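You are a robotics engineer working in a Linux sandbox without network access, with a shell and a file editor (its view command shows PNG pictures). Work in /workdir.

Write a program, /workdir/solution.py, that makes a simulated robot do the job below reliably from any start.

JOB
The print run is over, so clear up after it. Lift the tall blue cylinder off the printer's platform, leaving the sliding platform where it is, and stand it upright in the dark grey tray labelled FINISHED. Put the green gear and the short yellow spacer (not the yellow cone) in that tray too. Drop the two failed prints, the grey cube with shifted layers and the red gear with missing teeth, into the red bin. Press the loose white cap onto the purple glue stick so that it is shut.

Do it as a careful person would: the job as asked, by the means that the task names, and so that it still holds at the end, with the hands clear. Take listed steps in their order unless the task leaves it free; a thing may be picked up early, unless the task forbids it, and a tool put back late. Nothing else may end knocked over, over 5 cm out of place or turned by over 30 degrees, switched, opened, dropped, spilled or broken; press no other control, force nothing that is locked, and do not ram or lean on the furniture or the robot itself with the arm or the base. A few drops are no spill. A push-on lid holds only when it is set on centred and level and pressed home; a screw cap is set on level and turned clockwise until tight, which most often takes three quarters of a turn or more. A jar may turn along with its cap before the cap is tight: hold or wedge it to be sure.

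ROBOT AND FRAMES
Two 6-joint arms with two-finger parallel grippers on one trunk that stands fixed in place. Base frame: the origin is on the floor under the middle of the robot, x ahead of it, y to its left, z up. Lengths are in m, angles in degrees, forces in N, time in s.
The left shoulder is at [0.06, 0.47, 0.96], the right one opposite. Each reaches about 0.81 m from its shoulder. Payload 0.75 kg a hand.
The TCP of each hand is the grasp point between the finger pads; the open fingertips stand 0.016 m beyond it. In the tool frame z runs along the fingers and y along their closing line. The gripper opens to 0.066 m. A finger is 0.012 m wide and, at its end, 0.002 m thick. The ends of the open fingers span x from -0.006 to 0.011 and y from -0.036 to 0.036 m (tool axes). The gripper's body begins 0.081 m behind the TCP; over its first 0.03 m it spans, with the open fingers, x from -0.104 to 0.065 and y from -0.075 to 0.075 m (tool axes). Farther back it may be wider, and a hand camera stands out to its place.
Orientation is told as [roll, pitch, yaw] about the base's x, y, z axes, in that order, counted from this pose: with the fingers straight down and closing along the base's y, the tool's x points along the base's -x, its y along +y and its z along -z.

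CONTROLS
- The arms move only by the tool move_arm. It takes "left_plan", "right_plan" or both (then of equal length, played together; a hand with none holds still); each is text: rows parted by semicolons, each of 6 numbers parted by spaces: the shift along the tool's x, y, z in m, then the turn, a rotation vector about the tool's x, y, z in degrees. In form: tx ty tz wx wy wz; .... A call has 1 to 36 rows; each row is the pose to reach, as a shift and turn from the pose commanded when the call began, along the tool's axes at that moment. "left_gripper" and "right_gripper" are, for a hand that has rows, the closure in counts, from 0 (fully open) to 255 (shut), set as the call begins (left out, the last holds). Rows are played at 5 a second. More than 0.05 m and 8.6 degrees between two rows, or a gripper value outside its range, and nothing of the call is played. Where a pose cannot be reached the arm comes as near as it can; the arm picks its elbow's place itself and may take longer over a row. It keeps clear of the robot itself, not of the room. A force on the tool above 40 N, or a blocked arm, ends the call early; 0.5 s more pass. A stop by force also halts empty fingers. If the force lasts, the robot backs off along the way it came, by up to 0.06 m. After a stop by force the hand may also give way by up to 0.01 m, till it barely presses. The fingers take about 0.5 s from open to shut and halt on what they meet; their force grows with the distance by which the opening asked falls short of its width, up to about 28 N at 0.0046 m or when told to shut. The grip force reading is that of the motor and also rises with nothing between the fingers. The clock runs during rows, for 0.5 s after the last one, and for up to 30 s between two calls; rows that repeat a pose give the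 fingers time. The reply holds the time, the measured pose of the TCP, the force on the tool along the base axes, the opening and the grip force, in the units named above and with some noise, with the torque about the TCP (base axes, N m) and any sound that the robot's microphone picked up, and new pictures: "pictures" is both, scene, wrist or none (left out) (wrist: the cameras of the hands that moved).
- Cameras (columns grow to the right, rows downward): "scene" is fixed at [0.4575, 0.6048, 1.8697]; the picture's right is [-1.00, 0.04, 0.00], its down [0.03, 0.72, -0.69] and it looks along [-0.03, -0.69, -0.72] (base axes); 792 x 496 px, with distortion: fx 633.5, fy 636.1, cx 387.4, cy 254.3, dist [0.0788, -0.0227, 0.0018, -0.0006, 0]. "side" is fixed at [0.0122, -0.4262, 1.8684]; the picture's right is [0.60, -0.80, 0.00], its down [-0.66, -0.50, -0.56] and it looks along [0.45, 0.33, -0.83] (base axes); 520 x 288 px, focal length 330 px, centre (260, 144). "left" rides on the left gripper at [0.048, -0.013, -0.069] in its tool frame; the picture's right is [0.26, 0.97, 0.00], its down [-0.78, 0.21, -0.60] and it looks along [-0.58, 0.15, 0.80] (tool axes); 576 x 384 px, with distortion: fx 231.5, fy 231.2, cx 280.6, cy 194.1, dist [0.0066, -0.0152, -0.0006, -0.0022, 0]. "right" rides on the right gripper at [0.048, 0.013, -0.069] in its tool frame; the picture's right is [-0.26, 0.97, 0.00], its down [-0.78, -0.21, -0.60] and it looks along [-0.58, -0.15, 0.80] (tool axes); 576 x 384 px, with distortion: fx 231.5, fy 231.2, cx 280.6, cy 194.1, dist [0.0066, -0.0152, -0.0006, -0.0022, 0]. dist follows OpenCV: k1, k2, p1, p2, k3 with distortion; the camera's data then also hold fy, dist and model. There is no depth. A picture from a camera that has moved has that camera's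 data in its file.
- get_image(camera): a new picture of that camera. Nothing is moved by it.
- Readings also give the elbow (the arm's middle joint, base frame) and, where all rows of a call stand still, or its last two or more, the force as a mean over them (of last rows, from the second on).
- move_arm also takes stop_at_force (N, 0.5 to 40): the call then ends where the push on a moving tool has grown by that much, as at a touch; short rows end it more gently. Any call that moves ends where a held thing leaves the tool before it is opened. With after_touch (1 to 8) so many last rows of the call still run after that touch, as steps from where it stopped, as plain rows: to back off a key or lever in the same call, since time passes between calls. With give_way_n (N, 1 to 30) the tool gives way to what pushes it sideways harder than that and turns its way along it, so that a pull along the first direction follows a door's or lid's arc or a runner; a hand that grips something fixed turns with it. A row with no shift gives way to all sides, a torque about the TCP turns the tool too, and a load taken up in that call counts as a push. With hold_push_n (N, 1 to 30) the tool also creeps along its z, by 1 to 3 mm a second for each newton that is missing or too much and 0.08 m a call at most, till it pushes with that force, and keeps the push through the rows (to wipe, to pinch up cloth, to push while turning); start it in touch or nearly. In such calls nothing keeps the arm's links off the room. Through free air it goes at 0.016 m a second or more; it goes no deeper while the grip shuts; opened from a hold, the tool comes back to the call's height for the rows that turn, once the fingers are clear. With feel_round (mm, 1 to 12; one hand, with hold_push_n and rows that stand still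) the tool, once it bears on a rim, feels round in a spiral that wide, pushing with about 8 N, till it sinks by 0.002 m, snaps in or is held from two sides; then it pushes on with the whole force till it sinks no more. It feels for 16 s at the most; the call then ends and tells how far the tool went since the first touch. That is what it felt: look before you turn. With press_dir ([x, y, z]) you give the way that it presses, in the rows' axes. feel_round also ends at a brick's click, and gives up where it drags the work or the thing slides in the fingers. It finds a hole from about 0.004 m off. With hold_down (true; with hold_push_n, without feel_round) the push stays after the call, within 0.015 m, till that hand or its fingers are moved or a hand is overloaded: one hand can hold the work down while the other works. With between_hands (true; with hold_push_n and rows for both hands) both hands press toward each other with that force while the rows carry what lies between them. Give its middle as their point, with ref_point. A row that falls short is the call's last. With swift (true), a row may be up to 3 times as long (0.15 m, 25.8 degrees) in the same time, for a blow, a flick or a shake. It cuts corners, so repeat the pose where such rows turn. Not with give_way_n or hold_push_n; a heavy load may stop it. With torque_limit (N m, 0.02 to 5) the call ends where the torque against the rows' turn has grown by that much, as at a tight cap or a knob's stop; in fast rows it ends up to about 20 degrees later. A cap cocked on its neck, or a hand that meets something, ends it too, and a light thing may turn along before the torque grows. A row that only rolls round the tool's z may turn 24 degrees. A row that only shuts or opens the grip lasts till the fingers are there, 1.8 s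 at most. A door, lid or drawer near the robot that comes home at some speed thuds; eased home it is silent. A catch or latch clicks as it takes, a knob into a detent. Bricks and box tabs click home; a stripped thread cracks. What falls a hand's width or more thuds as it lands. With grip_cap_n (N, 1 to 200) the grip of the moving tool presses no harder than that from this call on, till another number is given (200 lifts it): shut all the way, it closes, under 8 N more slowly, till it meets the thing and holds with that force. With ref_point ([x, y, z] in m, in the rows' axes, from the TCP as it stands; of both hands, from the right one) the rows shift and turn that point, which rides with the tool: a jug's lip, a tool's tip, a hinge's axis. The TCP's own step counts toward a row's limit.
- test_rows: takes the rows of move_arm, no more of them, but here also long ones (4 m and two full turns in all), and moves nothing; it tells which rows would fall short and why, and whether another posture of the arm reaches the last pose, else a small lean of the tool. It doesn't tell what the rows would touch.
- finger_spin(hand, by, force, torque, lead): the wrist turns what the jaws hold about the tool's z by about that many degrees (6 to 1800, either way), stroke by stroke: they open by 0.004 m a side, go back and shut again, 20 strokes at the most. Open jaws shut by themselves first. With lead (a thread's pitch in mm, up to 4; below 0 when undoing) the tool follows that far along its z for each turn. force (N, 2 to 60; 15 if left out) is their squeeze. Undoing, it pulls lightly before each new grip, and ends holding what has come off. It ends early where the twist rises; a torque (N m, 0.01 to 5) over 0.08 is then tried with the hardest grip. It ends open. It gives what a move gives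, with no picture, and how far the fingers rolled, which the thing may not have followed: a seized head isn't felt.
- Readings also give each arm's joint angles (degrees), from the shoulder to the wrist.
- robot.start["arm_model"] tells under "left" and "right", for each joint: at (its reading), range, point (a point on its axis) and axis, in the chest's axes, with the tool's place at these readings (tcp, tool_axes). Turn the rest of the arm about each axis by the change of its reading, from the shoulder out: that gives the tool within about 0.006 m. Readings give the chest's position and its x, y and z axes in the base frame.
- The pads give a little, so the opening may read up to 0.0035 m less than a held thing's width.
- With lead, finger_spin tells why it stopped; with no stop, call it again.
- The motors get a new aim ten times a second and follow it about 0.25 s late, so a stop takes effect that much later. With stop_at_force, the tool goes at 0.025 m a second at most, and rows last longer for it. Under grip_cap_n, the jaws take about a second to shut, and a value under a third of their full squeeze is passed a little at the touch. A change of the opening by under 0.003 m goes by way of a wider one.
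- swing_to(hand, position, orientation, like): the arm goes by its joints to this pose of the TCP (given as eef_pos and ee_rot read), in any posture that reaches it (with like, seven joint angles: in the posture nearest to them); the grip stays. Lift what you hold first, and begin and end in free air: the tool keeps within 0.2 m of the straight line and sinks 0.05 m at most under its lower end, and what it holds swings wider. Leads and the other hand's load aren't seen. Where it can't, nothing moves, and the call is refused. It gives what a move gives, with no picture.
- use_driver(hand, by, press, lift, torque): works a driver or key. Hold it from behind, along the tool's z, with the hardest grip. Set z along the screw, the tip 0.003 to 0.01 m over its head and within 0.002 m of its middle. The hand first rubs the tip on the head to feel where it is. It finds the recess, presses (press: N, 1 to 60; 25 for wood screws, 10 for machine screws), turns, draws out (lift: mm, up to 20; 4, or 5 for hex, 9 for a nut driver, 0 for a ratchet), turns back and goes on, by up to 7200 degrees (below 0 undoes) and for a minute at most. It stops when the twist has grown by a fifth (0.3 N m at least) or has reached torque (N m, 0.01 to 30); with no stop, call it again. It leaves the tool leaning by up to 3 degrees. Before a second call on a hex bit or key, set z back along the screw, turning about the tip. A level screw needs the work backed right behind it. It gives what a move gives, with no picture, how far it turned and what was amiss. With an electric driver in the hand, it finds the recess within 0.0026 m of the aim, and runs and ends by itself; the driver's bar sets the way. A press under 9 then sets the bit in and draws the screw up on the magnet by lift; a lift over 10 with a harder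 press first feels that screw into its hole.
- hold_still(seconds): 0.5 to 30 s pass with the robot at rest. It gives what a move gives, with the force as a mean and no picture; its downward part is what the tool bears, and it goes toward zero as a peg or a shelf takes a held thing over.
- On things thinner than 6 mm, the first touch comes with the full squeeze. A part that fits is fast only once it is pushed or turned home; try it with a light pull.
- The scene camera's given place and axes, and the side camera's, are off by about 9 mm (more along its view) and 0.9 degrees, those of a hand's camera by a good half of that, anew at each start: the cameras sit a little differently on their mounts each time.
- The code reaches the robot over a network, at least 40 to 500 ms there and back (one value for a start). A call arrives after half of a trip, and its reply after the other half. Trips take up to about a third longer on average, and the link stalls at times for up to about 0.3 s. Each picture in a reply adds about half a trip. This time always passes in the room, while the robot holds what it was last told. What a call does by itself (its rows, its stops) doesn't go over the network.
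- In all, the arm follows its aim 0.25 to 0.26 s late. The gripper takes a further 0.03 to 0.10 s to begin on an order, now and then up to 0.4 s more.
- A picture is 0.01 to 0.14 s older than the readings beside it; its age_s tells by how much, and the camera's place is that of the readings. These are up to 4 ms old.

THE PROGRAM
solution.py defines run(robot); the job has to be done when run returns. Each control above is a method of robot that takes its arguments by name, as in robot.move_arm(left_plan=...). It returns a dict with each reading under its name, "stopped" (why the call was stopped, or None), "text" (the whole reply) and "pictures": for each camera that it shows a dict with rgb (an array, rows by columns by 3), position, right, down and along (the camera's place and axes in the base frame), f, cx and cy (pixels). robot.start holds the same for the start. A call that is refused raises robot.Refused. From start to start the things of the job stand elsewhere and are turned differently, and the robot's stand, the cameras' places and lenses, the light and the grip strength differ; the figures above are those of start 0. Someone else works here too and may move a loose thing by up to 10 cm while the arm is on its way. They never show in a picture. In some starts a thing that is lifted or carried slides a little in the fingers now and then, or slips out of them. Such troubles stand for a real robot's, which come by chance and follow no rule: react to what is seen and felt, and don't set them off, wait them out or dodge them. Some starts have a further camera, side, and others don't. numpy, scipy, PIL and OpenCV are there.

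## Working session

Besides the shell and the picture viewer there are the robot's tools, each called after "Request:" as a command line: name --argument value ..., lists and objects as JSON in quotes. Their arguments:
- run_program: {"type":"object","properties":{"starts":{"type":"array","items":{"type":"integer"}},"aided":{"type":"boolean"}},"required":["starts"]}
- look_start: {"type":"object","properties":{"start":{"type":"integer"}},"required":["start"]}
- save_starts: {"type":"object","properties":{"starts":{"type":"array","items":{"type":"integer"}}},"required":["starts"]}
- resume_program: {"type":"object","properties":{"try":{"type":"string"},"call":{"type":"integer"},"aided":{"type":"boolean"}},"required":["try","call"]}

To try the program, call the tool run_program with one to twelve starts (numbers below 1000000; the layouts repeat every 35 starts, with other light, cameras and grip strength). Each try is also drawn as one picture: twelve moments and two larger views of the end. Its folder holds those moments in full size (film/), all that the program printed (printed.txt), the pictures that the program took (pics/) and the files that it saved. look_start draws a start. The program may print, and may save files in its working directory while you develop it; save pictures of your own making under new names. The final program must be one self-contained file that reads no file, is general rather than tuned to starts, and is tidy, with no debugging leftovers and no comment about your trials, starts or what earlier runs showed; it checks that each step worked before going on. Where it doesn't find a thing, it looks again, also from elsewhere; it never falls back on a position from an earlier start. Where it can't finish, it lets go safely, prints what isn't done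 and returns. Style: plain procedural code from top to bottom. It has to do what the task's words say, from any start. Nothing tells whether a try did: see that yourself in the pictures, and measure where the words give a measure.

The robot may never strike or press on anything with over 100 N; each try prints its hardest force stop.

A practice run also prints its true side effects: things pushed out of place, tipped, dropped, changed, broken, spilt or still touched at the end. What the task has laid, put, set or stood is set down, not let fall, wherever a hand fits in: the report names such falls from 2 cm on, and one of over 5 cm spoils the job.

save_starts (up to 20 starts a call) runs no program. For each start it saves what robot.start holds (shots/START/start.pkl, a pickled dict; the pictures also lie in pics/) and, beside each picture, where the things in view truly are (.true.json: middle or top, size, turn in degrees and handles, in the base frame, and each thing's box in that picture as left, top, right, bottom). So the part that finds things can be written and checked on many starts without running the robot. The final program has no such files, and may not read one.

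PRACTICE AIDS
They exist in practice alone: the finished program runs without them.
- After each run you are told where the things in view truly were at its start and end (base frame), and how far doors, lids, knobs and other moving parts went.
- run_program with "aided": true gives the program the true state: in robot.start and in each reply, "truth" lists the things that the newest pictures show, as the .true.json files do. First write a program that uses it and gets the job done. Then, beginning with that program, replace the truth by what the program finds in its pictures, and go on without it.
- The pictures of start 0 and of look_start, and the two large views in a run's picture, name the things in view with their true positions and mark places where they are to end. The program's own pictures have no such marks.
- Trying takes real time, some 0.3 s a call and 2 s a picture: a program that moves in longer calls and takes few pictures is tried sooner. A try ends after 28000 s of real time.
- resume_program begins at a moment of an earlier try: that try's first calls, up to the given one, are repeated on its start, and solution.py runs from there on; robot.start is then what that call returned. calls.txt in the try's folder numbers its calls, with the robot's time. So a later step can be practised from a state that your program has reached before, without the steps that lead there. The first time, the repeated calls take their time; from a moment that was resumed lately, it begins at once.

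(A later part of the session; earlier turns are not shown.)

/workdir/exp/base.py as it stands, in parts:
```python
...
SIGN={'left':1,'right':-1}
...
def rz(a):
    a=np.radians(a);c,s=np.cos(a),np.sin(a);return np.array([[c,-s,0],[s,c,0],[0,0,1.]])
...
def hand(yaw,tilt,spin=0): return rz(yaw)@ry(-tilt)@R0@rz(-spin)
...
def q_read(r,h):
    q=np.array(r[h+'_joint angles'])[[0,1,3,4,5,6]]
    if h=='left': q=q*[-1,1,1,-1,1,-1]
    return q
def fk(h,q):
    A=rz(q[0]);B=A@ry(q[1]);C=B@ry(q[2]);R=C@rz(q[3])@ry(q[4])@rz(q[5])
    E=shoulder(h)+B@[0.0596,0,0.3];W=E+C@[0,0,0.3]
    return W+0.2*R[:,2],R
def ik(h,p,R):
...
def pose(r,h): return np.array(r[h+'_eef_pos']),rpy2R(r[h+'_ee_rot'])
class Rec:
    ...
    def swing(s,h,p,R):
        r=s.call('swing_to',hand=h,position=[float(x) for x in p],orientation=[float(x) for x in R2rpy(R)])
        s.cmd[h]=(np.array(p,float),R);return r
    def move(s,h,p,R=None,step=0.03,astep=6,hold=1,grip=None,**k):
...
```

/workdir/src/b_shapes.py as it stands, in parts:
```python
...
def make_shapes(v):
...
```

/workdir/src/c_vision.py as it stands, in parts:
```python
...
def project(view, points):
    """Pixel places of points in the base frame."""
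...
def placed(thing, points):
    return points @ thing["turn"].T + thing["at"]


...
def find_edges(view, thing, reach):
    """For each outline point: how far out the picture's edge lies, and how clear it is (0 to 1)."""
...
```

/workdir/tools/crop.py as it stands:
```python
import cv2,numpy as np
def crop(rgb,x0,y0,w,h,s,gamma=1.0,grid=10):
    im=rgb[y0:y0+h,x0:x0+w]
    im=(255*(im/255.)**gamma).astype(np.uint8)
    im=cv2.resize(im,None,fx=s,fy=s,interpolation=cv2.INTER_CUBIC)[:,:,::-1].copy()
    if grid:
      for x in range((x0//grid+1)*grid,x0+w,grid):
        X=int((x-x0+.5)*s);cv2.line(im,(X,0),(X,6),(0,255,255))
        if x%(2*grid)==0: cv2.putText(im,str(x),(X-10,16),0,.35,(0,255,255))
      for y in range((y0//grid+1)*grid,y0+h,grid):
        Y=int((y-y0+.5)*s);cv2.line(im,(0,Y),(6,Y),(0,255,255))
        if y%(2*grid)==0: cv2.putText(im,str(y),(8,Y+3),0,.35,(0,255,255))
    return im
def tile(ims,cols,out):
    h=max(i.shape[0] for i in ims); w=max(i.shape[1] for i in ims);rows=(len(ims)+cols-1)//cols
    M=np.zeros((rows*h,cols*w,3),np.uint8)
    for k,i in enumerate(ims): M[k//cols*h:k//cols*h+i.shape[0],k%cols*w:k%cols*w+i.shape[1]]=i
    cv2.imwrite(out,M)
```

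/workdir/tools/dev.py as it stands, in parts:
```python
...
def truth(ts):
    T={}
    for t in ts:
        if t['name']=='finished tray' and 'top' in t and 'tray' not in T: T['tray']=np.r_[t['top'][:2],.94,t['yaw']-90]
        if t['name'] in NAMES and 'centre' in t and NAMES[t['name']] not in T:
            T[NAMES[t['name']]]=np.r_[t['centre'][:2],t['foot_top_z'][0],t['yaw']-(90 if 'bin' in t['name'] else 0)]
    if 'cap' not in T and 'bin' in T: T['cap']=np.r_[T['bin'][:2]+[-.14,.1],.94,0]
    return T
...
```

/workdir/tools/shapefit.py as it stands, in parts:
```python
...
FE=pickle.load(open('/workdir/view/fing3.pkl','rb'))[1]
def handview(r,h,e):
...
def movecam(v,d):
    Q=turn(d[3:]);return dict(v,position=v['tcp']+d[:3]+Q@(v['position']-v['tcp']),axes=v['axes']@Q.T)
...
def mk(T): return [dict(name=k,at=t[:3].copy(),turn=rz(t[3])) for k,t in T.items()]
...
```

View /workdir/view/a.png

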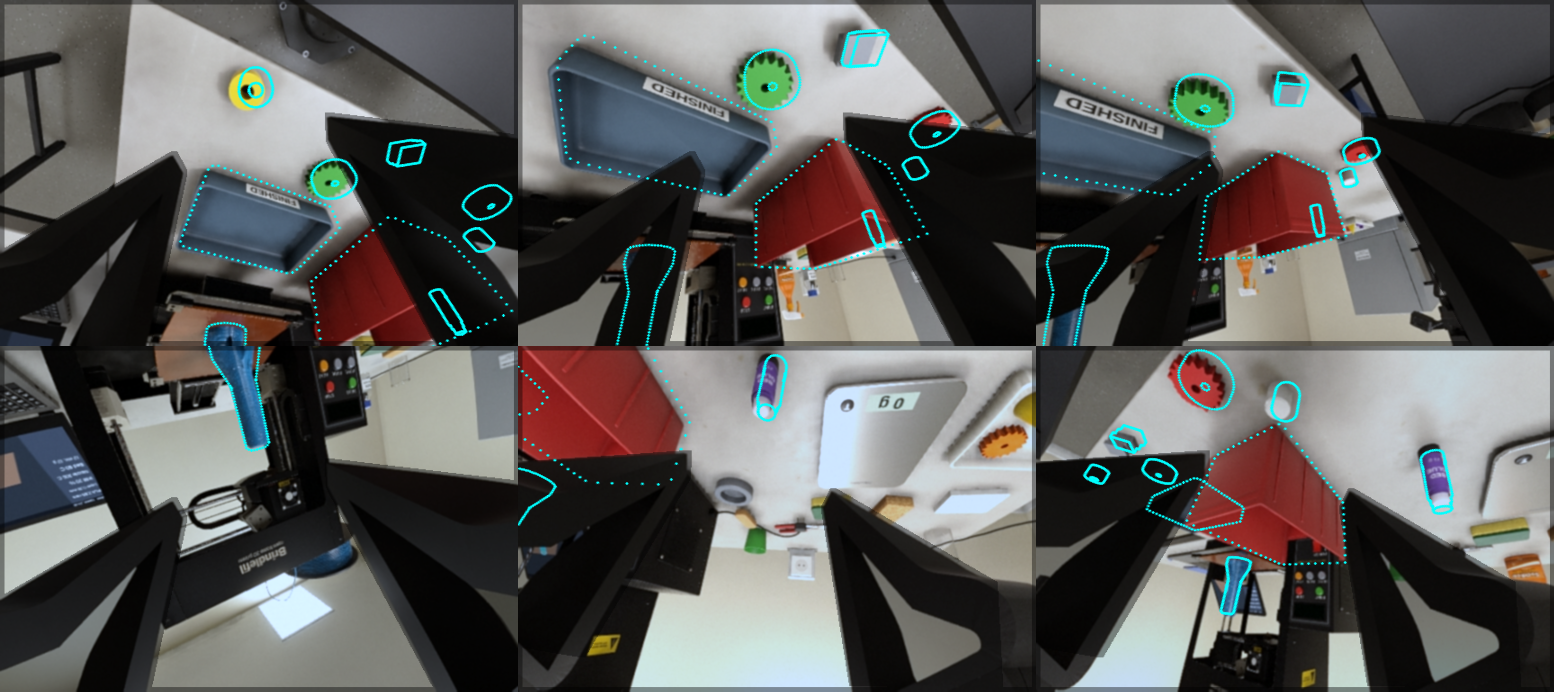

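```bash
cd /workdir; cat > tools/joint.py <<'E'
from shapefit import *
import shapefit as sf, os
runs=[a.split(':') for a in sys.argv[1:]]
V=dict(V0); 
if os.path.exists('view/V.pkl'): V.update(pickle.load(open('view/V.pkl','rb')))
pics=[]
for path,key in runs:
    L=pickle.load(open(path+'/log.pkl','rb'));ths=mk(truth(L[0][2]['truth']))
    for i,(n,k,r) in enumerate(L):
        for h in SIDE:
            if i and h in r['pictures'] and r[h+'_finger_gap']>.06:
                pics.append(dict(v=handview(r,h,FE[key+h]),ths=ths,d=np.zeros(6),tag=(key,h,i),q=q_read(r,h)))
def pieces(S,nm): return [p for _,p in S[nm]['parts']]+S[nm]['lines']
def sd(v,t,P,q):
    uv=project(v,placed(t,P));H=uv[cv2.convexHull(uv.astype(np.float32),returnPoints=False)[:,0]]
    al=np.roll(H,-1,0)-H;l=np.linalg.norm(al,axis=1);o=(al[:,::-1]*[1,-1]/l[:,None].clip(1e-9))[l>1e-3];H=H[l>1e-3]
    return (q@o.T-(H*o).sum(1)).max(1)
def gather(p,reach):
    v=movecam(p['v'],p['d']);out=[]
    for t in p['ths']:
        if min(((placed(t,P)-v['position'])@v['axes'][2]).min() for P in pieces(sf.SHAPES,t['name']))<.015: continue
        if np.linalg.norm(t['at']-v['position'])>.5: continue
        if reach>6 and t['name'] in('cap','cube'): continue
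        sp,n,c,off,cl,op=find_edges(v,t,reach);ok=(cl>.5)&op
        if reach>6: ok&=c!='line'
        if ok.sum()<8: continue
        uv=project(v,placed(t,sp))[ok];q=uv+off[ok,None]*n[ok]
        j=np.argmin([np.abs(sd(v,t,P,uv)) for P in pieces(sf.SHAPES,t['name'])],0)
        out+=[(t,k,q[j==k]) for k in set(j)]
    return out
def resid(p,d,S,g): 
    v=movecam(p['v'],d);return np.concatenate([sd(v,t,pieces(S,t['name'])[k],q) for t,k,q in g])
K=list(V)
for it,reach in enumerate((16,12,8,5,4,3,3,3,2.5,2,2)):
    sf.SHAPES.update(make_shapes(V));S=sf.SHAPES;Hs=np.eye(len(K))/.002**2;gs=np.zeros(len(K));rr=[];keep=[]
    Sk=[make_shapes({**V,k:V[k]+5e-5}) for k in K] if it>=3 else []
    for p in pics:
        g=gather(p,reach);p['n']=len({t['name'] for t,_,_ in g})
        if not g: continue
        r=resid(p,p['d'],S,g);w=1/(1+(r/(reach/4))**2)/.5**2;rr+=list(r);p['r']=np.median(np.abs(r))
        J=np.array([(resid(p,p['d']+e,S,g)-r)/e.sum() for e in np.diag([1e-5]*3+[.01]*3)]).T
        P=np.diag(1/np.array([.01]*3+[4]*3)**2);H=J.T@(J*w[:,None])+P;b=-J.T@(w*r)-P@p['d'];p['sig']=np.sqrt(np.diag(np.linalg.inv(H)))
        if Sk:
            Js=np.array([(resid(p,p['d'],s,g)-r)/5e-5 for s in Sk]).T;C=Js.T@(J*w[:,None]);Hi=np.linalg.inv(H)
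            Hs+=Js.T@(Js*w[:,None])-C@Hi@C.T;gs+=-Js.T@(w*r)-C@Hi@b;keep.append((p,Hi,b,C))
        else: p['d']=p['d']+np.linalg.solve(H,b)
    if Sk:
        ds=np.linalg.solve(Hs,gs)
        for k,x in zip(K,ds): V[k]+=x
        for p,Hi,b,C in keep: p['d']=p['d']+Hi@(b-C.T@ds)
    print(reach,np.median(np.abs(rr)),flush=True)
print({k:round(float(x)*1000,2) for k,x in V.items()})
pickle.dump(V,open('view/V.pkl','wb'))
pickle.dump([{k:p.get(k) for k in ('tag','q','d','sig','n','r')}|{'R':p['v']['R'],'tcp':p['v']['tcp']} for p in pics],open('view/cams.pkl','wb'))
np.set_printoptions(suppress=True,linewidth=200)
for p in pics:
    if p['n']>=2 and p['sig'][3:].max()<.35: print(p['tag'],p['q'].round(0),'mm',(p['d'][:3]*1000).round(1),'tool deg',(p['d'][3:]@p['v']['R']).round(1),'toolmm',(p['d'][:3]@p['v']['R']*1000).round(1),p['n'],round(p['r'],2))
E
time python3 tools/joint.py runs/003_start1:1 runs/004_start2:2 runs/004_start5:5 runs/004_start6:6
```

```text
16 4.407961440169592
12 1.2509391323192176
8 0.8519393546853422
5 0.8044421535351205
4 0.5039629840149047
3 0.37660228426669207
3 0.3378758243098705
3 0.3207900681592548
2.5 0.30133804276462683
2 0.2839484502335097
2 0.2733620614801282
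{'gr': 27.34, 'gh': 4.13, 'sr': 16.85, 'sh': 6.34, 'cl': 24.62, 'cz0': 10.82, 'cz1': 18.85, 'cx0': -4.1, 'cy0': -0.84, 'cx1': 0.59, 'cy1': -0.79, 'cx2': 4.06, 'cy2': 1.36, 'pr': 13.78, 'pz': 25.38, 'pt': 12.14, 'kb': 12.77, 'kn': 10.67, 'kf': 12.88, 'kt': 8.53, 'kz0': 9.55, 'kz1': 66.9, 'kz2': 74.62, 'yb': 30.86, 'yz0': 9.76, 'yn': 15.46, 'yz1': 48.88, 'ys': 15.29, 'yz2': 130.95, 'yt': 10.8, 'tx': 131.11, 'ty': 194.03, 'tz': 34.31, 'tc': 1.03, 'bx0': 227.69, 'by0': 139.06, 'bs0': 1.33, 'bx': 232.49, 'by': 151.21, 'bz': 123.96, 'bs': 0.38}
('1', 'right', 2) [ 40. -14.  96.  -0.  99.   0.] mm [-2.6  2.3 -0.8] tool deg [-2.1 -0.4  0.4] toolmm [0.5 3.5 0.8] 4 0.24
('1', 'right', 3) [ 40. -14. 107.  -0.  88.   0.] mm [-3.1  3.  -1.6] tool deg [-1.8 -0.5  0.7] toolmm [0.5 4.3 1.6] 4 0.2
('1', 'right', 4) [ 40. -13. 113.  -0.  80.   0.] mm [-2.3  2.5 -1.3] tool deg [-2.3 -0.2  1.1] toolmm [0.2 3.4 1.3] 4 0.23
('1', 'right', 6) [ 49. -10.  96.  -0.  74.   0.] mm [-2.3  2.2 -1.9] tool deg [-1.6 -0.6  1. ] toolmm [0.5 3.1 1.8] 5 0.28
('1', 'right', 7) [ 49.  -6. 102.  -0.  64.   0.] mm [-1.8  1.6 -1.2] tool deg [-1.4 -0.4  1.4] toolmm [0.4 2.4 1.1] 4 0.25
('1', 'right', 8) [ 49.  -2. 105.  -0.  57.   0.] mm [-1.2  1.2 -1.2] tool deg [-1.3 -0.4  1.7] toolmm [0.3 1.7 1.2] 4 0.27
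('1', 'right', 10) [ 60. -19. 110.   0.  61.  -0.] mm [-2.1  0.6 -0.7] tool deg [-1.6 -0.5  1.6] toolmm [0.7 2.2 0.4] 6 0.36
('1', 'right', 11) [ 61. -14. 114.   0.  50.   0.] mm [-1.   0.3 -0.4] tool deg [-1.5 -0.4  1.9] toolmm [0.4 1.  0.3] 6 0.24
('1', 'right', 12) [ 61.  -8. 116.   0.  43.   0.] mm [-0.8  0.2 -0.9] tool deg [-1.1 -0.3  2. ] toolmm [0.6 0.8 0.7] 5 0.31
('1', 'right', 14) [69.  8. 85. -0. 54.  0.] mm [-0.6  1.5 -2.3] tool deg [-1.3 -0.5  1.6] toolmm [0.3 1.1 2.5] 3 0.35
('1', 'right', 15) [69. 16. 83. -0. 47.  0.] mm [ 0.6  0.8 -1.5] tool deg [-1.3 -0.4  2. ] toolmm [ 0.  -0.2  1.8] 4 0.32
('1', 'right', 16) [69. 21. 82. -0. 44.  0.] mm [ 0.9  0.3 -1.3] tool deg [-1.1 -0.4  2.1] toolmm [ 0.2 -0.7  1.4] 4 0.26
('1', 'left', 28) [-22.  -6.  77.   0.  80.  -0.] mm [ 1.9 -0.2 -1.3] tool deg [-1.8  0.3  1.2] toolmm [-0.9  0.5  2.1] 2 0.16
('1', 'left', 32) [-21. -34. 126.  -1.  29.   1.] mm [ 1.3 -1.9 -1.2] tool deg [-0.5  0.3  2.6] toolmm [ 0.1 -1.3  2.3] 2 0.2
('1', 'left', 33) [-21. -23. 126.  -0.  18.   0.] mm [ 1.  -3.6 -2.2] tool deg [-0.6 -0.   2.5] toolmm [ 0.7 -3.   3.1] 2 0.13
('1', 'left', 36) [-48. -23. 104.   0.  69.   0.] mm [ 3.2  0.8 -2.1] tool deg [-1.4  0.3  1.8] toolmm [-0.3  2.9  2.6] 5 0.23
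('1', 'left', 37) [-48. -17. 110.   0.  57.   0.] mm [ 2.7  0.  -2.4] tool deg [-1.4  0.3  2.1] toolmm [-0.4  2.   3. ] 5 0.17
('1', 'left', 38) [-48. -12. 113.  -0.  48.   0.] mm [ 2.3 -0.6 -2.8] tool deg [-1.3  0.3  2.2] toolmm [-0.3  1.3  3.4] 4 0.2
('1', 'left', 40) [-48. -46. 138.  -0.  34.  -0.] mm [ 2.7 -0.7 -2.4] tool deg [-0.6  0.2  2.3] toolmm [0.6 1.5 3.4] 5 0.34
('1', 'left', 41) [-48. -34. 140.   1.  19.  -1.] mm [ 1.6 -2.  -2. ] tool deg [-0.2  0.4  2.6] toolmm [ 0.2 -0.1  3.2] 6 0.41
('1', 'left', 42) [-48. -22. 139.   1.  10.  -1.] mm [ 0.5 -2.7 -2.3] tool deg [0.1 0.4 2.7] toolmm [ 0.5 -1.4  3.2] 6 0.31
('2', 'right', 2) [ 20.  -4.  66.   0. 125.   7.] mm [3.9 2.1 0.4] tool deg [ 3.8 -0.5  1.3] toolmm [-4.2  1.2 -0.9] 5 0.37
('2', 'right', 3) [ 31.  11.  45.  -2. 122. -23.] mm [-1.5  3.5 -4.6] tool deg [4.2 0.6 0.8] toolmm [-1.7  3.5  4.5] 4 0.41
('2', 'right', 7) [ 31.  12.  44.  -2. 122. -23.] mm [-0.9  2.9 -3.8] tool deg [4.  0.7 0.8] toolmm [-1.7  2.6  3.8] 5 0.43
('2', 'right', 9) [  6. -16. 104.   0.  81.  -0.] mm [ 1.4 -1.1  0.3] tool deg [ 4.4 -0.4 -1.6] toolmm [-1.3 -1.2 -0. ] 5 0.17
('2', 'right', 10) [  6. -12. 116.   0.  63.  -0.] mm [ 1.5  0.1 -0.3] tool deg [ 3.9 -0.4 -2.6] toolmm [-1.4 -0.   0.6] 4 0.27
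('2', 'right', 13) [ 19. -19. 111.  -1.  67.   0.] mm [ 2.3  1.5 -0.1] tool deg [ 3.9 -0.4 -2.6] toolmm [-2.4  0.6  1.1] 6 0.23
('2', 'right', 14) [ 19. -12. 119.  -1.  50.   1.] mm [ 2.2  2.4 -0.8] tool deg [ 2.9 -0.1 -3.6] toolmm [-2.3  1.5  1.9] 5 0.34
('2', 'right', 17) [ 32. -15. 107.  -2.  61.   2.] mm [ 2.6  3.2 -0.8] tool deg [ 3.4 -0.5 -3. ] toolmm [-3.1  1.4  2.4] 8 0.3
('2', 'right', 18) [ 32.  -9. 111.  -2.  51.   2.] mm [-1.4  2.7  6.4] tool deg [1.  0.8 0.8] toolmm [-3.2  2.9 -5.6] 5 0.76
('2', 'left', 37) [-46.   4.  82.   2.  62.  -3.] mm [ 1.8 -0.8  3.4] tool deg [ 0.9  3.8 -1.4] toolmm [-3.4  0.7 -1.9] 5 0.67
('2', 'left', 38) [-45.  10.  84.   2.  54.  -3.] mm [ 4.7 11.3 -1.9] tool deg [ 3.5  2.5 -4. ] toolmm [ 4.7 11.4 -0.6] 5 0.2
('2', 'left', 39) [-45.  15.  84.   2.  49.  -3.] mm [ 6.2 11.3 -2.8] tool deg [ 3.4  2.7 -4.3] toolmm [ 4.3 12.5  0.8] 4 0.17
('2', 'left', 42) [-54.  33.  36.   2.  92.  -2.] mm [ 4.1 14.7 -1.1] tool deg [ 4.9  2.3 -0.7] toolmm [ 9.  12.3 -1.8] 4 0.21
('2', 'left', 43) [-54.  32.  45.   2.  82.  -2.] mm [ 4.9 13.6 -0.7] tool deg [ 5.   2.4 -1.7] toolmm [ 7.6 12.2 -2. ] 4 0.33
('5', 'right', 2) [ 29.   0.  61.   2. 126.  17.] mm [-0.7  8.7 -1.7] tool deg [ 0.4 -1.7  1.3] toolmm [-1.4  8.6  1.5] 3 0.18
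('5', 'right', 3) [ 38.  18.  34.  -2. 126. -13.] mm [-2.3  3.9 -3.7] tool deg [ 0.6 -2.3  1.1] toolmm [-1.4  4.4  3.6] 5 0.34
('5', 'right', 7) [ 38.  18.  34.  -2. 125. -13.] mm [-1.6  5.7 -2.5] tool deg [ 0.8 -2.   1.2] toolmm [-3.2  5.   2.4] 4 0.33
('5', 'right', 9) [  2. -24. 110.   1.  81.  -6.] mm [0.3 1.6 0.5] tool deg [ 0.4 -1.9  1.4] toolmm [-0.7  1.5 -0.4] 3 0.11
('5', 'right', 13) [ 28.  -9. 100.  -1.  66.  -0.] mm [-0.2  4.8  1.1] tool deg [ 0.4 -1.7  1.3] toolmm [-2.4  4.3 -0.3] 5 0.19
('5', 'right', 14) [ 28.   0. 106.  -1.  51.  -0.] mm [ 0.4  4.3 -0.6] tool deg [ 0.  -1.7  1.4] toolmm [-2.   3.6  1.4] 5 0.27
('5', 'right', 17) [ 37.  -7. 100.  -3.  61.   2.] mm [-0.6  5.2  0.9] tool deg [ 0.1 -1.7  1.1] toolmm [-2.7  4.6  0.2] 7 0.23
('5', 'right', 18) [ 36.  -2. 103.  -3.  51.   2.] mm [-1.   5.4  0.1] tool deg [ 0.4 -1.8  1.3] toolmm [-2.1  5.   0.9] 6 0.26
('5', 'left', 37) [-39.  -5.  95.  -0.  62.   0.] mm [ 1.6  2.9 -3.4] tool deg [-0.1  0.6 -0.7] toolmm [2.1 3.3 2.8] 5 0.25
('5', 'left', 38) [-39.  -1.  99.  -0.  53.  -0.] mm [ 1.9  3.4 -2.5] tool deg [ 0.2  0.9 -0.6] toolmm [1.8 3.8 1.8] 4 0.2
('5', 'left', 39) [-39.   4.  99.  -0.  48.  -0.] mm [ 1.9  3.2 -2.1] tool deg [ 0.1  1.3 -0.5] toolmm [1.4 3.7 1.5] 4 0.29
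('5', 'left', 42) [-49.  12.  67.   0.  82.  -0.] mm [ 2.5  3.7 -1.2] tool deg [ 0.1  0.8 -0.6] toolmm [1.5 4.3 0.8] 5 0.2
('5', 'left', 43) [-49.  14.  74.   0.  73.  -0.] mm [ 2.1  3.6 -1.9] tool deg [ 0.1  0.7 -0.5] toolmm [1.9 3.9 1.4] 4 0.29
('6', 'right', 2) [ 30.  -7.  69.   2. 126.  16.] mm [ 2.6 -2.5  3.3] tool deg [-0.7  1.4  0.9] toolmm [-1.4 -3.1 -3.4] 4 0.4
('6', 'right', 3) [ 40.  10.  46.  -2. 122. -15.] mm [-1.3 -2.6 -0.1] tool deg [-0.8  0.3  1. ] toolmm [ 2.9 -0.5  0. ] 5 0.41
('6', 'right', 7) [ 40.  10.  46.  -2. 122. -16.] mm [ 0.8 -3.6  0.2] tool deg [-1.1  0.3  0.9] toolmm [ 2.5 -2.8 -0.1] 4 0.37
('6', 'right', 9) [ 16. -24. 111.   0.  82.  -4.] mm [-0.5 -0.2  1. ] tool deg [-0.5  1.2  1.5] toolmm [ 0.4 -0.  -1.1] 5 0.32
('6', 'right', 10) [ 15. -21. 123.   0.  65.  -5.] mm [ 0.3  0.1 -1.6] tool deg [-0.7  1.4  1.9] toolmm [0.  0.  1.6] 3 0.28
('6', 'right', 13) [ 27. -24. 114.   0.  68.  -3.] mm [ 0.4 -1.  -1.1] tool deg [-0.8  0.8  1.5] toolmm [ 0.6 -1.   1. ] 7 0.36
('6', 'right', 14) [ 27. -16. 123.   0.  50.  -4.] mm [ 1.  -0.6 -2.1] tool deg [-1.   1.   1.5] toolmm [ 0.4 -1.   2.2] 6 0.32
('6', 'right', 17) [ 40. -17. 108.  -1.  62.  -2.] mm [ 1.3 -1.8 -1. ] tool deg [-0.9  0.7  1.6] toolmm [ 0.7 -2.2  0.8] 5 0.34
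('6', 'right', 18) [ 40. -10. 112.  -1.  51.  -2.] mm [ 1.4 -1.  -0.9] tool deg [-0.9  0.9  1.6] toolmm [ 0.1 -1.7  1. ] 5 0.33
('6', 'left', 37) [-48.  -6.  96.   0.  62.  -0.] mm [-0.5  2.5 -7.6] tool deg [ 0.4 -2.9  0.9] toolmm [5.4 1.3 5.7] 5 0.39
('6', 'left', 38) [-48.  -2.  99.   0.  53.  -0.] mm [-4.4  0.7 -4.7] tool deg [-0.9 -2.8  0.6] toolmm [ 5.4 -2.8  2.4] 5 0.29
('6', 'left', 39) [-48.   3. 100.  -0.  47.   0.] mm [-3.4 -0.7 -0.2] tool deg [-1.7 -1.6  1.7] toolmm [ 1.7 -3.  -0.7] 3 0.25
('6', 'left', 42) [-57.   9.  70.  -0.  82.  -0.] mm [ 0.7 -3.2 -2.2] tool deg [-0.9 -1.8  3.6] toolmm [-2.2 -1.1  3.1] 5 0.24
('6', 'left', 43) [-58.  12.  77.  -0.  72.  -0.] mm [ 0.6 -3.4 -1.7] tool deg [-0.9 -1.7  3.7] toolmm [-2.4 -1.3  2.7] 5 0.37
real	0m48.046s
user	0m49.007s
sys	0m1.773s
```

```bash
cd /workdir; cat > tools/offs.py <<'E'
from dev import *
from base import *
from scipy.optimize import least_squares
np.set_printoptions(suppress=True,linewidth=200)
C=pickle.load(open('view/cams.pkl','rb'))
for key in sorted({c['tag'][:2] for c in C}):
    cs=[c for c in C if c['tag'][:2]==key and c['n']>=2 and c['sig'][3:].max()<.35 and c['r']<.36];h=key[1]
    def res(x):
        out=[]
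        for c in cs:
            p,R=fk(h,c['q']);p2,R2=fk(h,c['q']+x[:6])
            out.append(np.r_[(p2-p-c['d'][:3])*1000,(Rot.from_matrix(R2@R.T).as_rotvec(degrees=True)-c['d'][3:])*3])
        return np.r_[np.ravel(out),x/3]
    r=least_squares(res,np.zeros(6),loss='soft_l1');f=r.fun[:-6].reshape(-1,6)/[1,1,1,3,3,3]
    print(key,len(cs),r.x.round(2),'rms',np.sqrt((f**2).mean(0)).round(2))
E
python3 tools/offs.py
```

```text
('1', 'left') 8 [-0.62  0.53 -0.16  1.98 -0.07  0.4 ] rms [0.92 0.69 0.68 0.09 0.13 0.22]
('1', 'right') 11 [-0.57 -0.14  0.5   2.   -0.7   0.06] rms [0.35 0.69 0.67 0.12 0.19 0.07]
('2', 'left') 4 [ 3.28  0.48 -1.1  -6.12  3.12  2.18] rms [0.17 1.59 0.44 0.11 0.17 0.21]
('2', 'right') 5 [ 2.65  0.31 -0.04 -5.07 -0.37  2.  ] rms [1.14 1.15 0.56 0.18 0.17 0.16]
('5', 'left') 5 [ 0.59  0.36 -0.29 -0.32  0.78  0.1 ] rms [0.18 0.29 0.79 0.13 0.23 0.14]
('5', 'right') 8 [ 0.77 -0.59  0.96 -0.41 -2.02  2.02] rms [1.88 1.73 2.03 0.3  0.26 0.31]
('6', 'left') 3 [-1.04 -1.24  2.64  2.23 -3.42 -0.87] rms [1.11 1.   1.57 0.74 0.09 1.87]
('6', 'right') 5 [-0.67  0.69 -0.73  0.98  1.13  0.56] rms [0.25 0.58 1.   0.36 0.18 0.28]
```

```bash
cd /workdir; cat > exp/e3.py <<'E'
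def run(robot):
    b=Rec(robot);rng=np.random.default_rng(0);np.set_printoptions(suppress=True,linewidth=200)
    out=[]
    def step(h,q,tag,hold=1,**k):
        p,R=fk(h,q);r=b.move(h,p,R,hold=hold,**k);out.append((h,tag,np.array(q),ik(h,*pose(r,h)),r['clock'],r[h+'_wrist_force'],q_read(r,h)))
    try:
        for h in ('left','right'):
            s=SIGN[h]
            b.swing(h,[0.3,0.47*s,1.2],hand(0,15))
            for p,tilt in (([.28,.35*s,1.13],15),([.36,.12*s,1.15],40),([.36,-.02*s,1.18],65)):
                R=hand(np.degrees(np.arctan2(p[1]-.47*s,p[0]-.06)),tilt);q=ik(h,np.array(p),R);step(h,q,'go')
                for d in (4,-4): 
                    step(h,q+d,'big');step(h,q,'back');step(h,q,'wait',hold=4)
                for k in range(1,9): step(h,q-.3*k*np.array([1,1,-1,1,1,1]),'ramp')
                for k in range(7,-1,-1): step(h,q-.3*k*np.array([1,1,-1,1,1,1]),'ramp')
            b.move(h,[0.3,0.47*s,1.2],hand(0,15))
    finally:
        pickle.dump(out,open('out.pkl','wb'))
E
cat exp/base.py exp/e3.py > solution.py
```

```text
(no output)
```

Request:
run_program --starts '[2]'

```text
start 2: the program ran to its end; ended at 186 s after 142 calls; force stops 0; side effects: none; picture: runs/005_start2/film.png
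truly, at the start (base frame, m): cylinder middle [0.719, -0.282, 1.113], turned 90.0 degrees; finished tray top [0.56, -0.3, 0.944], turned 90.0 degrees; cube with shifted layers middle [0.407, -0.204, 0.952], turned -147.0 degrees; reject bin middle [0.58, -0.04, 1.002], turned 90.0 degrees; gear with missing teeth middle [0.399, -0.036, 0.948], turned -124.0 degrees; gear middle [0.408, -0.305, 0.948], turned 93.0 degrees; spacer middle [0.4, -0.39, 0.952], turned -13.0 degrees; glue stick middle [0.545, 0.247, 0.982], turned 82.0 degrees; finished tray middle [0.56, -0.3, 0.957], turned 90.0 degrees; cone middle [0.683, 0.535, 0.971], turned 136.0 degrees
truly, at the end (base frame, m): cylinder middle [0.719, -0.282, 1.113], turned 90.0 degrees; finished tray top [0.56, -0.3, 0.944], turned 90.0 degrees; cube with shifted layers middle [0.407, -0.204, 0.952], turned -147.0 degrees; reject bin middle [0.58, -0.04, 1.002], turned 90.0 degrees; gear with missing teeth middle [0.399, -0.036, 0.948], turned -124.0 degrees; gear middle [0.408, -0.305, 0.948], turned 93.0 degrees; spacer middle [0.4, -0.39, 0.952], turned -13.0 degrees; glue stick middle [0.545, 0.247, 0.982], turned 82.0 degrees; finished tray middle [0.56, -0.3, 0.957], turned 90.0 degrees
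truly, parts that move: bench scale tare button slides from 0 (shut) to 2 (open) mm: -0 at the start, -0 to -0 on the way, -0 at the end; printer print key slides from 0 (shut) to 3 (open) mm: -0 at the start, -0 to -0 on the way, -0 at the end; printer home key slides from 0 (shut) to 3 (open) mm: -0 at the start, -0 to -0 on the way, -0 at the end; printer power switch turns from -12 (shut) to 12 (open) degrees: 12 at the start, 12 to 12 on the way, 12 at the end; printer park key slides from 0 (shut) to 3 (open) mm: -0 at the start, -0 to -0 on the way, -0 at the end; printer stop key slides from 0 (shut) to 3 (open) mm: -0 at the start, -0 to -0 on the way, -0 at the end; printer heat key slides from 0 (shut) to 3 (open) mm: -0 at the start, -0 to -0 on the way, -0 at the end
```

```bash
cd /workdir; python3 - <<'E'
import pickle,numpy as np
np.set_printoptions(suppress=True,linewidth=200)
O=pickle.load(open('runs/005_start2/out.pkl','rb'))
for i,(h,tag,q,m,t,F,qr) in enumerate(O):
    if h=='left' and (tag!='ramp' or 23<=i<46) or (h=='right' and tag in('back','wait')): print(h[0],tag,q.round(0) if tag=='go' else '',(m-q).round(2),F)
E
```

```text
l go [-29. -29. 105.   0.  89.  -0.] [ 0.05  0.57 -0.15  0.04  0.58 -0.15] [5.5, -1.7, 8.4]
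l big  [-0.18 -0.19 -0.12 -0.02 -0.18  0.1 ] [-0.7, -0.4, 4.3]
l back  [0.46 1.2  0.35 0.04 0.55 0.24] [3.7, -1.7, -3.5]
l wait  [0.44 1.18 0.29 0.05 0.42 0.22] [4.1, -1.1, -1.6]
l big  [0.09 1.13 0.51 0.12 0.42 0.11] [2.2, -2.1, -3.0]
l back  [-0.41  0.09  0.05  0.08 -0.44 -0.31] [-0.7, -1.4, 4.3]
l wait  [-0.37  0.11  0.1   0.17 -0.41 -0.28] [-0.5, -0.6, 3.5]
l go [-49.  -5.  87.  -0.  58.   0.] [ 0.03  0.27  0.55  0.29  0.48 -0.21] [-7.7, 10.1, -6.3]
l big  [-0.16  0.33 -0.32 -0.19  0.05 -0.01] [0.8, -1.0, 4.0]
l back  [0.21 1.99 0.45 0.21 0.87 0.06] [1.2, -0.1, -4.8]
l wait  [0.16 1.92 0.37 0.24 0.81 0.  ] [1.4, -1.7, -5.2]
l big  [0.16 1.65 1.05 0.22 0.31 0.37] [1.8, -0.6, -4.4]
l back  [ 0.15  0.2   0.04 -0.23 -0.25  0.24] [1.0, -0.6, 4.6]
l wait  [ 0.17  0.2   0.21 -0.25 -0.31  0.27] [-0.7, -1.3, 4.1]
l ramp  [ 0.36  0.54  0.02 -0.07  0.04  0.4 ] [2.3, -1.5, 5.6]
l ramp  [ 0.08  0.8   0.34  0.25  0.15 -0.07] [6.1, -6.1, 8.1]
l ramp  [ 0.03  1.13  0.08  0.16  0.36 -0.14] [7.3, -6.6, 7.7]
l ramp  [-0.02  1.43  0.37  0.52  0.05 -0.3 ] [10.0, -9.7, 7.9]
l ramp  [0.07 1.76 0.02 0.17 0.45 0.05] [6.0, -6.1, 0.9]
l ramp  [-0.26  1.75  0.17  0.72  0.18 -0.49] [10.4, -11.7, 7.2]
l ramp  [-0.04  1.79  0.04  0.51  0.32 -0.34] [9.8, -10.3, 7.1]
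l ramp  [0.2  1.82 0.01 0.06 0.28 0.21] [9.1, -10.4, 7.9]
l ramp  [-0.12  1.51  0.32 -0.06 -0.   -0.13] [6.2, -7.3, 3.3]
l ramp  [ 0.02  1.11  0.68 -0.26  0.09  0.21] [-1.1, 1.1, -5.7]
l ramp  [-0.03  0.8   0.96 -0.43 -0.16  0.18] [-3.3, 3.4, -8.1]
l ramp  [-0.28  0.49  1.13  0.3  -0.37 -0.27] [-6.2, 5.6, -8.0]
l ramp  [-0.14  0.26  0.92 -0.13 -0.22 -0.02] [-7.9, 8.7, -9.5]
l ramp  [ 0.06  0.16  0.89 -0.44 -0.06  0.29] [-8.0, 8.9, -10.2]
l ramp  [-0.14  0.31  0.55  0.26  0.04 -0.25] [-8.4, 9.4, -9.6]
l ramp  [-0.17  0.16  0.73  0.01 -0.09 -0.13] [-9.5, 9.5, -9.6]
l go [-59.   7.  81.   0.  28.  -0.] [ 0.03 -0.11  0.83  0.6   0.88 -0.57] [-7.4, 12.4, -6.5]
l big  [ 0.04  0.05  0.4  -0.79 -0.24  0.63] [-0.3, 0.0, 3.6]
l back  [0.1  2.09 0.98 0.22 0.53 0.13] [-0.1, -1.2, -5.5]
l wait  [0.13 2.07 0.87 0.16 0.45 0.19] [0.9, -1.6, -4.6]
l big  [ 0.31  2.25  0.8  -0.28  0.18  0.64] [1.7, -0.6, -6.1]
l back  [-0.04  0.44 -0.26 -0.56  0.02  0.38] [-1.6, -1.4, 3.7]
l wait  [-0.02  0.44 -0.07 -0.62 -0.07  0.44] [-0.4, -1.5, 3.1]
r back  [ 0.5   1.31  0.78 -0.11  0.41  0.5 ] [0.8, 2.6, -4.4]
r wait  [ 0.45  1.34  0.64 -0.1   0.42  0.45] [2.2, 1.5, -3.7]
r back  [ 0.46 -0.34  0.23 -0.37 -0.18  0.27] [-1.0, 0.3, 3.4]
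r wait  [ 0.36 -0.33  0.34 -0.2  -0.21  0.36] [-1.4, 0.9, 3.1]
r back  [-0.27  2.32 -0.02  0.63  1.   -0.39] [2.2, 2.4, -6.0]
r wait  [-0.26  2.27 -0.07  0.51  0.9  -0.32] [5.1, 4.7, -1.8]
r back  [ 0.05  0.03  0.12 -0.24 -0.26  0.01] [0.6, -1.0, 5.3]
r wait  [ 0.05  0.07  0.16 -0.12 -0.22 -0.05] [-0.6, -1.1, 3.2]
r back  [ 0.25  2.81  0.11 -0.16  0.38  0.13] [4.5, 9.7, 0.0]
r wait  [ 0.23  2.7   0.13 -0.09  0.37  0.11] [4.3, 10.5, -1.6]
r back  [-0.02  0.05  0.4  -0.29 -0.15  0.13] [0.4, 0.7, 5.2]
r wait  [ 0.04  0.1   0.53 -0.39 -0.12  0.29] [-1.5, -2.8, 1.3]
```

```bash
cd /workdir; python3 - <<'E'
import pickle,numpy as np,sys
sys.path.insert(0,'exp');from base import *
np.set_printoptions(suppress=True,linewidth=200)
O=pickle.load(open('runs/005_start2/out.pkl','rb'))
for i,(h,tag,q,m,t,F,qr) in enumerate(O):
    if 29<=i<46 or 98<=i<115: print(h[0],tag,(q-O[23 if h=='left' else 92][2]).round(2),(qr-O[23 if h=='left' else 92][2]).round(2),(m-qr).round(2))
E
```

```text
l wait [0. 0. 0. 0. 0. 0.] [ 0.2   0.26  0.17 -0.3  -0.24  0.4 ] [-0.03 -0.06  0.04  0.05 -0.08 -0.13]
l ramp [-0.3 -0.3  0.3 -0.3 -0.3 -0.3] [ 0.1   0.26  0.27 -0.4  -0.24  0.2 ] [-0.03 -0.03  0.04  0.03 -0.02 -0.1 ]
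l ramp [-0.6 -0.6  0.6 -0.6 -0.6 -0.6] [-0.5   0.26  0.87 -0.4  -0.44 -0.6 ] [-0.02 -0.06  0.07  0.05 -0.01 -0.07]
l ramp [-0.9 -0.9  0.9 -0.9 -0.9 -0.9] [-0.8   0.26  0.87 -0.8  -0.44 -0.9 ] [-0.07 -0.04  0.11  0.06 -0.1  -0.14]
l ramp [-1.2 -1.2  1.2 -1.2 -1.2 -1.2] [-1.2   0.26  1.47 -0.7  -1.14 -1.4 ] [-0.02 -0.03  0.1   0.02 -0.01 -0.1 ]
l ramp [-1.5 -1.5  1.5 -1.5 -1.5 -1.5] [-1.4   0.26  1.57 -1.3  -1.14 -1.5 ] [-0.02 -0.   -0.06 -0.03  0.09  0.05]
l ramp [-1.8 -1.8  1.8 -1.8 -1.8 -1.8] [-2.    0.06  1.87 -1.1  -1.54 -2.2 ] [-0.06 -0.11  0.1   0.02 -0.08 -0.09]
l ramp [-2.1 -2.1  2.1 -2.1 -2.1 -2.1] [-2.2  -0.24  2.17 -1.5  -1.84 -2.5 ] [ 0.06 -0.07 -0.04 -0.09  0.06  0.06]
l ramp [-2.4 -2.4  2.4 -2.4 -2.4 -2.4] [-2.2  -0.54  2.37 -2.3  -2.04 -2.2 ] [-0.   -0.04  0.03 -0.04 -0.08  0.01]
l ramp [-2.1 -2.1  2.1 -2.1 -2.1 -2.1] [-2.2  -0.54  2.37 -2.2  -2.04 -2.2 ] [-0.02 -0.06  0.04  0.04 -0.06 -0.03]
l ramp [-1.8 -1.8  1.8 -1.8 -1.8 -1.8] [-1.8  -0.64  2.37 -2.   -1.74 -1.6 ] [ 0.02 -0.05  0.11 -0.06  0.03  0.01]
l ramp [-1.5 -1.5  1.5 -1.5 -1.5 -1.5] [-1.5  -0.64  2.37 -1.9  -1.54 -1.2 ] [-0.02 -0.06  0.09 -0.03 -0.12 -0.12]
l ramp [-1.2 -1.2  1.2 -1.2 -1.2 -1.2] [-1.5  -0.64  2.27 -1.   -1.54 -1.4 ] [ 0.02 -0.08  0.06  0.1  -0.03 -0.07]
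l ramp [-0.9 -0.9  0.9 -0.9 -0.9 -0.9] [-1.   -0.64  1.87 -1.1  -1.14 -0.8 ] [-0.04 -0.   -0.05  0.07  0.02 -0.12]
l ramp [-0.6 -0.6  0.6 -0.6 -0.6 -0.6] [-0.5  -0.44  1.47 -1.1  -0.64 -0.2 ] [-0.04 -0.01  0.01  0.06 -0.02 -0.11]
l ramp [-0.3 -0.3  0.3 -0.3 -0.3 -0.3] [-0.5  -0.04  0.87  0.   -0.34 -0.5 ] [ 0.06  0.05 -0.03 -0.04  0.08 -0.05]
l ramp [0. 0. 0. 0. 0. 0.] [-0.2   0.16  0.67  0.   -0.04 -0.1 ] [ 0.03 -0.01  0.06  0.01 -0.05 -0.03]
r wait [0. 0. 0. 0. 0. 0.] [ 0.    0.06  0.17 -0.2  -0.24 -0.1 ] [ 0.05  0.   -0.02  0.08  0.01  0.05]
r ramp [-0.3 -0.3  0.3 -0.3 -0.3 -0.3] [-0.3   0.06  0.27 -0.    0.06 -0.5 ] [ 0.02 -0.01  0.09  0.09 -0.08  0.  ]
r ramp [-0.6 -0.6  0.6 -0.6 -0.6 -0.6] [-0.4   0.06  0.47 -0.7  -0.14 -0.5 ] [ 0.01  0.01 -0.01  0.06 -0.01 -0.07]
r ramp [-0.9 -0.9  0.9 -0.9 -0.9 -0.9] [-0.8   0.16  0.97 -0.6  -0.74 -1.1 ] [-0.03 -0.1   0.01 -0.03 -0.04  0.04]
r ramp [-1.2 -1.2  1.2 -1.2 -1.2 -1.2] [-1.1   0.16  1.07 -0.9  -0.74 -1.3 ] [-0.06 -0.15  0.06 -0.01 -0.06  0.06]
r ramp [-1.5 -1.5  1.5 -1.5 -1.5 -1.5] [-1.6   0.06  1.47 -0.9  -1.04 -2.  ] [-0.05  0.02 -0.06  0.02 -0.04 -0.02]
r ramp [-1.8 -1.8  1.8 -1.8 -1.8 -1.8] [-1.8   0.06  1.47 -1.5  -1.14 -1.9 ] [ 0.02 -0.02  0.01  0.08  0.01  0.01]
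r ramp [-2.1 -2.1  2.1 -2.1 -2.1 -2.1] [-2.2  -0.04  1.97 -1.7  -1.54 -2.5 ] [ 0.02  0.02 -0.04  0.   -0.04  0.07]
r ramp [-2.4 -2.4  2.4 -2.4 -2.4 -2.4] [-2.4  -0.24  2.17 -2.3  -1.94 -2.5 ] [-0.   -0.03 -0.01  0.13  0.03 -0.12]
r ramp [-2.1 -2.1  2.1 -2.1 -2.1 -2.1] [-2.4  -0.34  2.37 -2.   -2.04 -2.5 ] [ 0.03 -0.03  0.07 -0.06 -0.12  0.09]
r ramp [-1.8 -1.8  1.8 -1.8 -1.8 -1.8] [-2.1  -0.34  2.37 -2.   -1.84 -2.  ] [ 0.09 -0.05  0.02 -0.05 -0.01  0.14]
r ramp [-1.5 -1.5  1.5 -1.5 -1.5 -1.5] [-1.5  -0.34  2.17 -2.   -1.64 -1.2 ] [ 0.07 -0.11  0.05 -0.08 -0.02  0.12]
r ramp [-1.2 -1.2  1.2 -1.2 -1.2 -1.2] [-1.4  -0.34  1.67 -1.2  -1.04 -1.4 ] [ 0.03 -0.1   0.02  0.05  0.02  0.06]
r ramp [-0.9 -0.9  0.9 -0.9 -0.9 -0.9] [-0.9  -0.34  1.57 -1.3  -0.84 -0.7 ] [ 0.03 -0.09  0.04 -0.02 -0.09 -0.01]
r ramp [-0.6 -0.6  0.6 -0.6 -0.6 -0.6] [-0.6  -0.34  1.07 -0.9  -0.44 -0.3 ] [ 0.01 -0.05  0.1  -0.01 -0.06  0.03]
r ramp [-0.3 -0.3  0.3 -0.3 -0.3 -0.3] [-0.3  -0.04  0.97 -0.6  -0.44 -0.3 ] [-0.03 -0.11  0.1  -0.04  0.01  0.09]
r ramp [0. 0. 0. 0. 0. 0.] [-0.1   0.06  0.77 -0.3  -0.24  0.2 ] [ 0.09 -0.03  0.14 -0.08 -0.11  0.15]
```

```bash
cd /workdir; python3 - <<'E'
import pickle,numpy as np,sys
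sys.path.insert(0,'exp');from base import *
np.set_printoptions(suppress=True,linewidth=200)
O=pickle.load(open('runs/005_start2/out.pkl','rb'))
for i,(h,tag,q,m,t,F,qr) in enumerate(O):
    if 29<=i<46 or 121<=i<138:
        p,R=fk(h,q);p2,R2=fk(h,m);A=rz(q[0]);print(h[0],tag,((p2-p)@A*1000).round(1),(Rot.from_matrix(R2@R.T).as_rotvec(degrees=True)@A).round(2))
E
```

```text
l wait [ 1.1  0.7 -2.5] [-0.08  0.1  -0.07]
l ramp [ 1.6  2.7 -4.6] [0.18 0.6  0.05]
l ramp [ 1.5  1.4 -9.3] [0.2  1.29 0.17]
l ramp [  2.5   0.7 -10.5] [0.07 1.57 0.16]
l ramp [  3.8   1.3 -14.4] [0.33 1.86 0.26]
l ramp [  4.5   1.1 -15.3] [0.19 2.23 0.05]
l ramp [  4.9  -0.1 -15.7] [0.4  2.11 0.19]
l ramp [  5.    1.1 -15.4] [0.28 2.16 0.26]
l ramp [  5.3   1.7 -15.3] [0.19 2.11 0.03]
l ramp [  4.3  -1.2 -14.4] [-0.15  1.83 -0.03]
l ramp [  2.   -0.6 -14.1] [-0.12  1.87 -0.17]
l ramp [  1.1  -1.4 -13.2] [-0.31  1.6  -0.21]
l ramp [  0.3  -1.3 -11.5] [ 0.12  1.25 -0.03]
l ramp [-0.5 -1.5 -8.5] [-0.14  0.97 -0.14]
l ramp [-1.1 -0.8 -7.7] [-0.25  0.98 -0.22]
l ramp [-0.2 -0.3 -6.7] [0.1  0.9  0.09]
l ramp [-0.7 -1.3 -6.5] [-0.08  0.8  -0.07]
r wait [-0.1 -0.2 -5. ] [-0.13  0.5  -0.09]
r ramp [ 0.9  1.1 -8.6] [0.05 0.99 0.17]
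r ramp [  2.3   1.8 -10.5] [-0.03  1.17  0.1 ]
r ramp [  3.1  -0.5 -12.8] [ 0.16  1.45 -0.14]
r ramp [  4.4   1.7 -16.5] [0.02 1.89 0.09]
r ramp [  5.3   0.6 -18.8] [0.23 2.26 0.34]
r ramp [  6.6   0.1 -21.4] [0.24 2.48 0.03]
r ramp [  7.6   0.8 -24.4] [ 0.03  2.67 -0.03]
r ramp [  8.1   0.9 -24.9] [0.01 2.76 0.36]
r ramp [  6.8  -2.  -23.3] [-0.15  2.44  0.01]
r ramp [  5.5  -1.6 -21.7] [-0.15  2.13 -0.18]
r ramp [  4.   -2.5 -20.9] [ 0.03  2.13 -0.12]
r ramp [  2.6   0.4 -16.6] [-0.08  1.98  0.2 ]
r ramp [  1.5  -1.9 -11.5] [-0.32  1.51 -0.04]
r ramp [ 0.5 -0.8 -9.9] [-0.24  1.16 -0.36]
r ramp [-0.4 -0.8 -7.7] [-0.12  0.89 -0.09]
r ramp [-0.6 -1.9 -8.6] [ 0.04  1.   -0.13]
```

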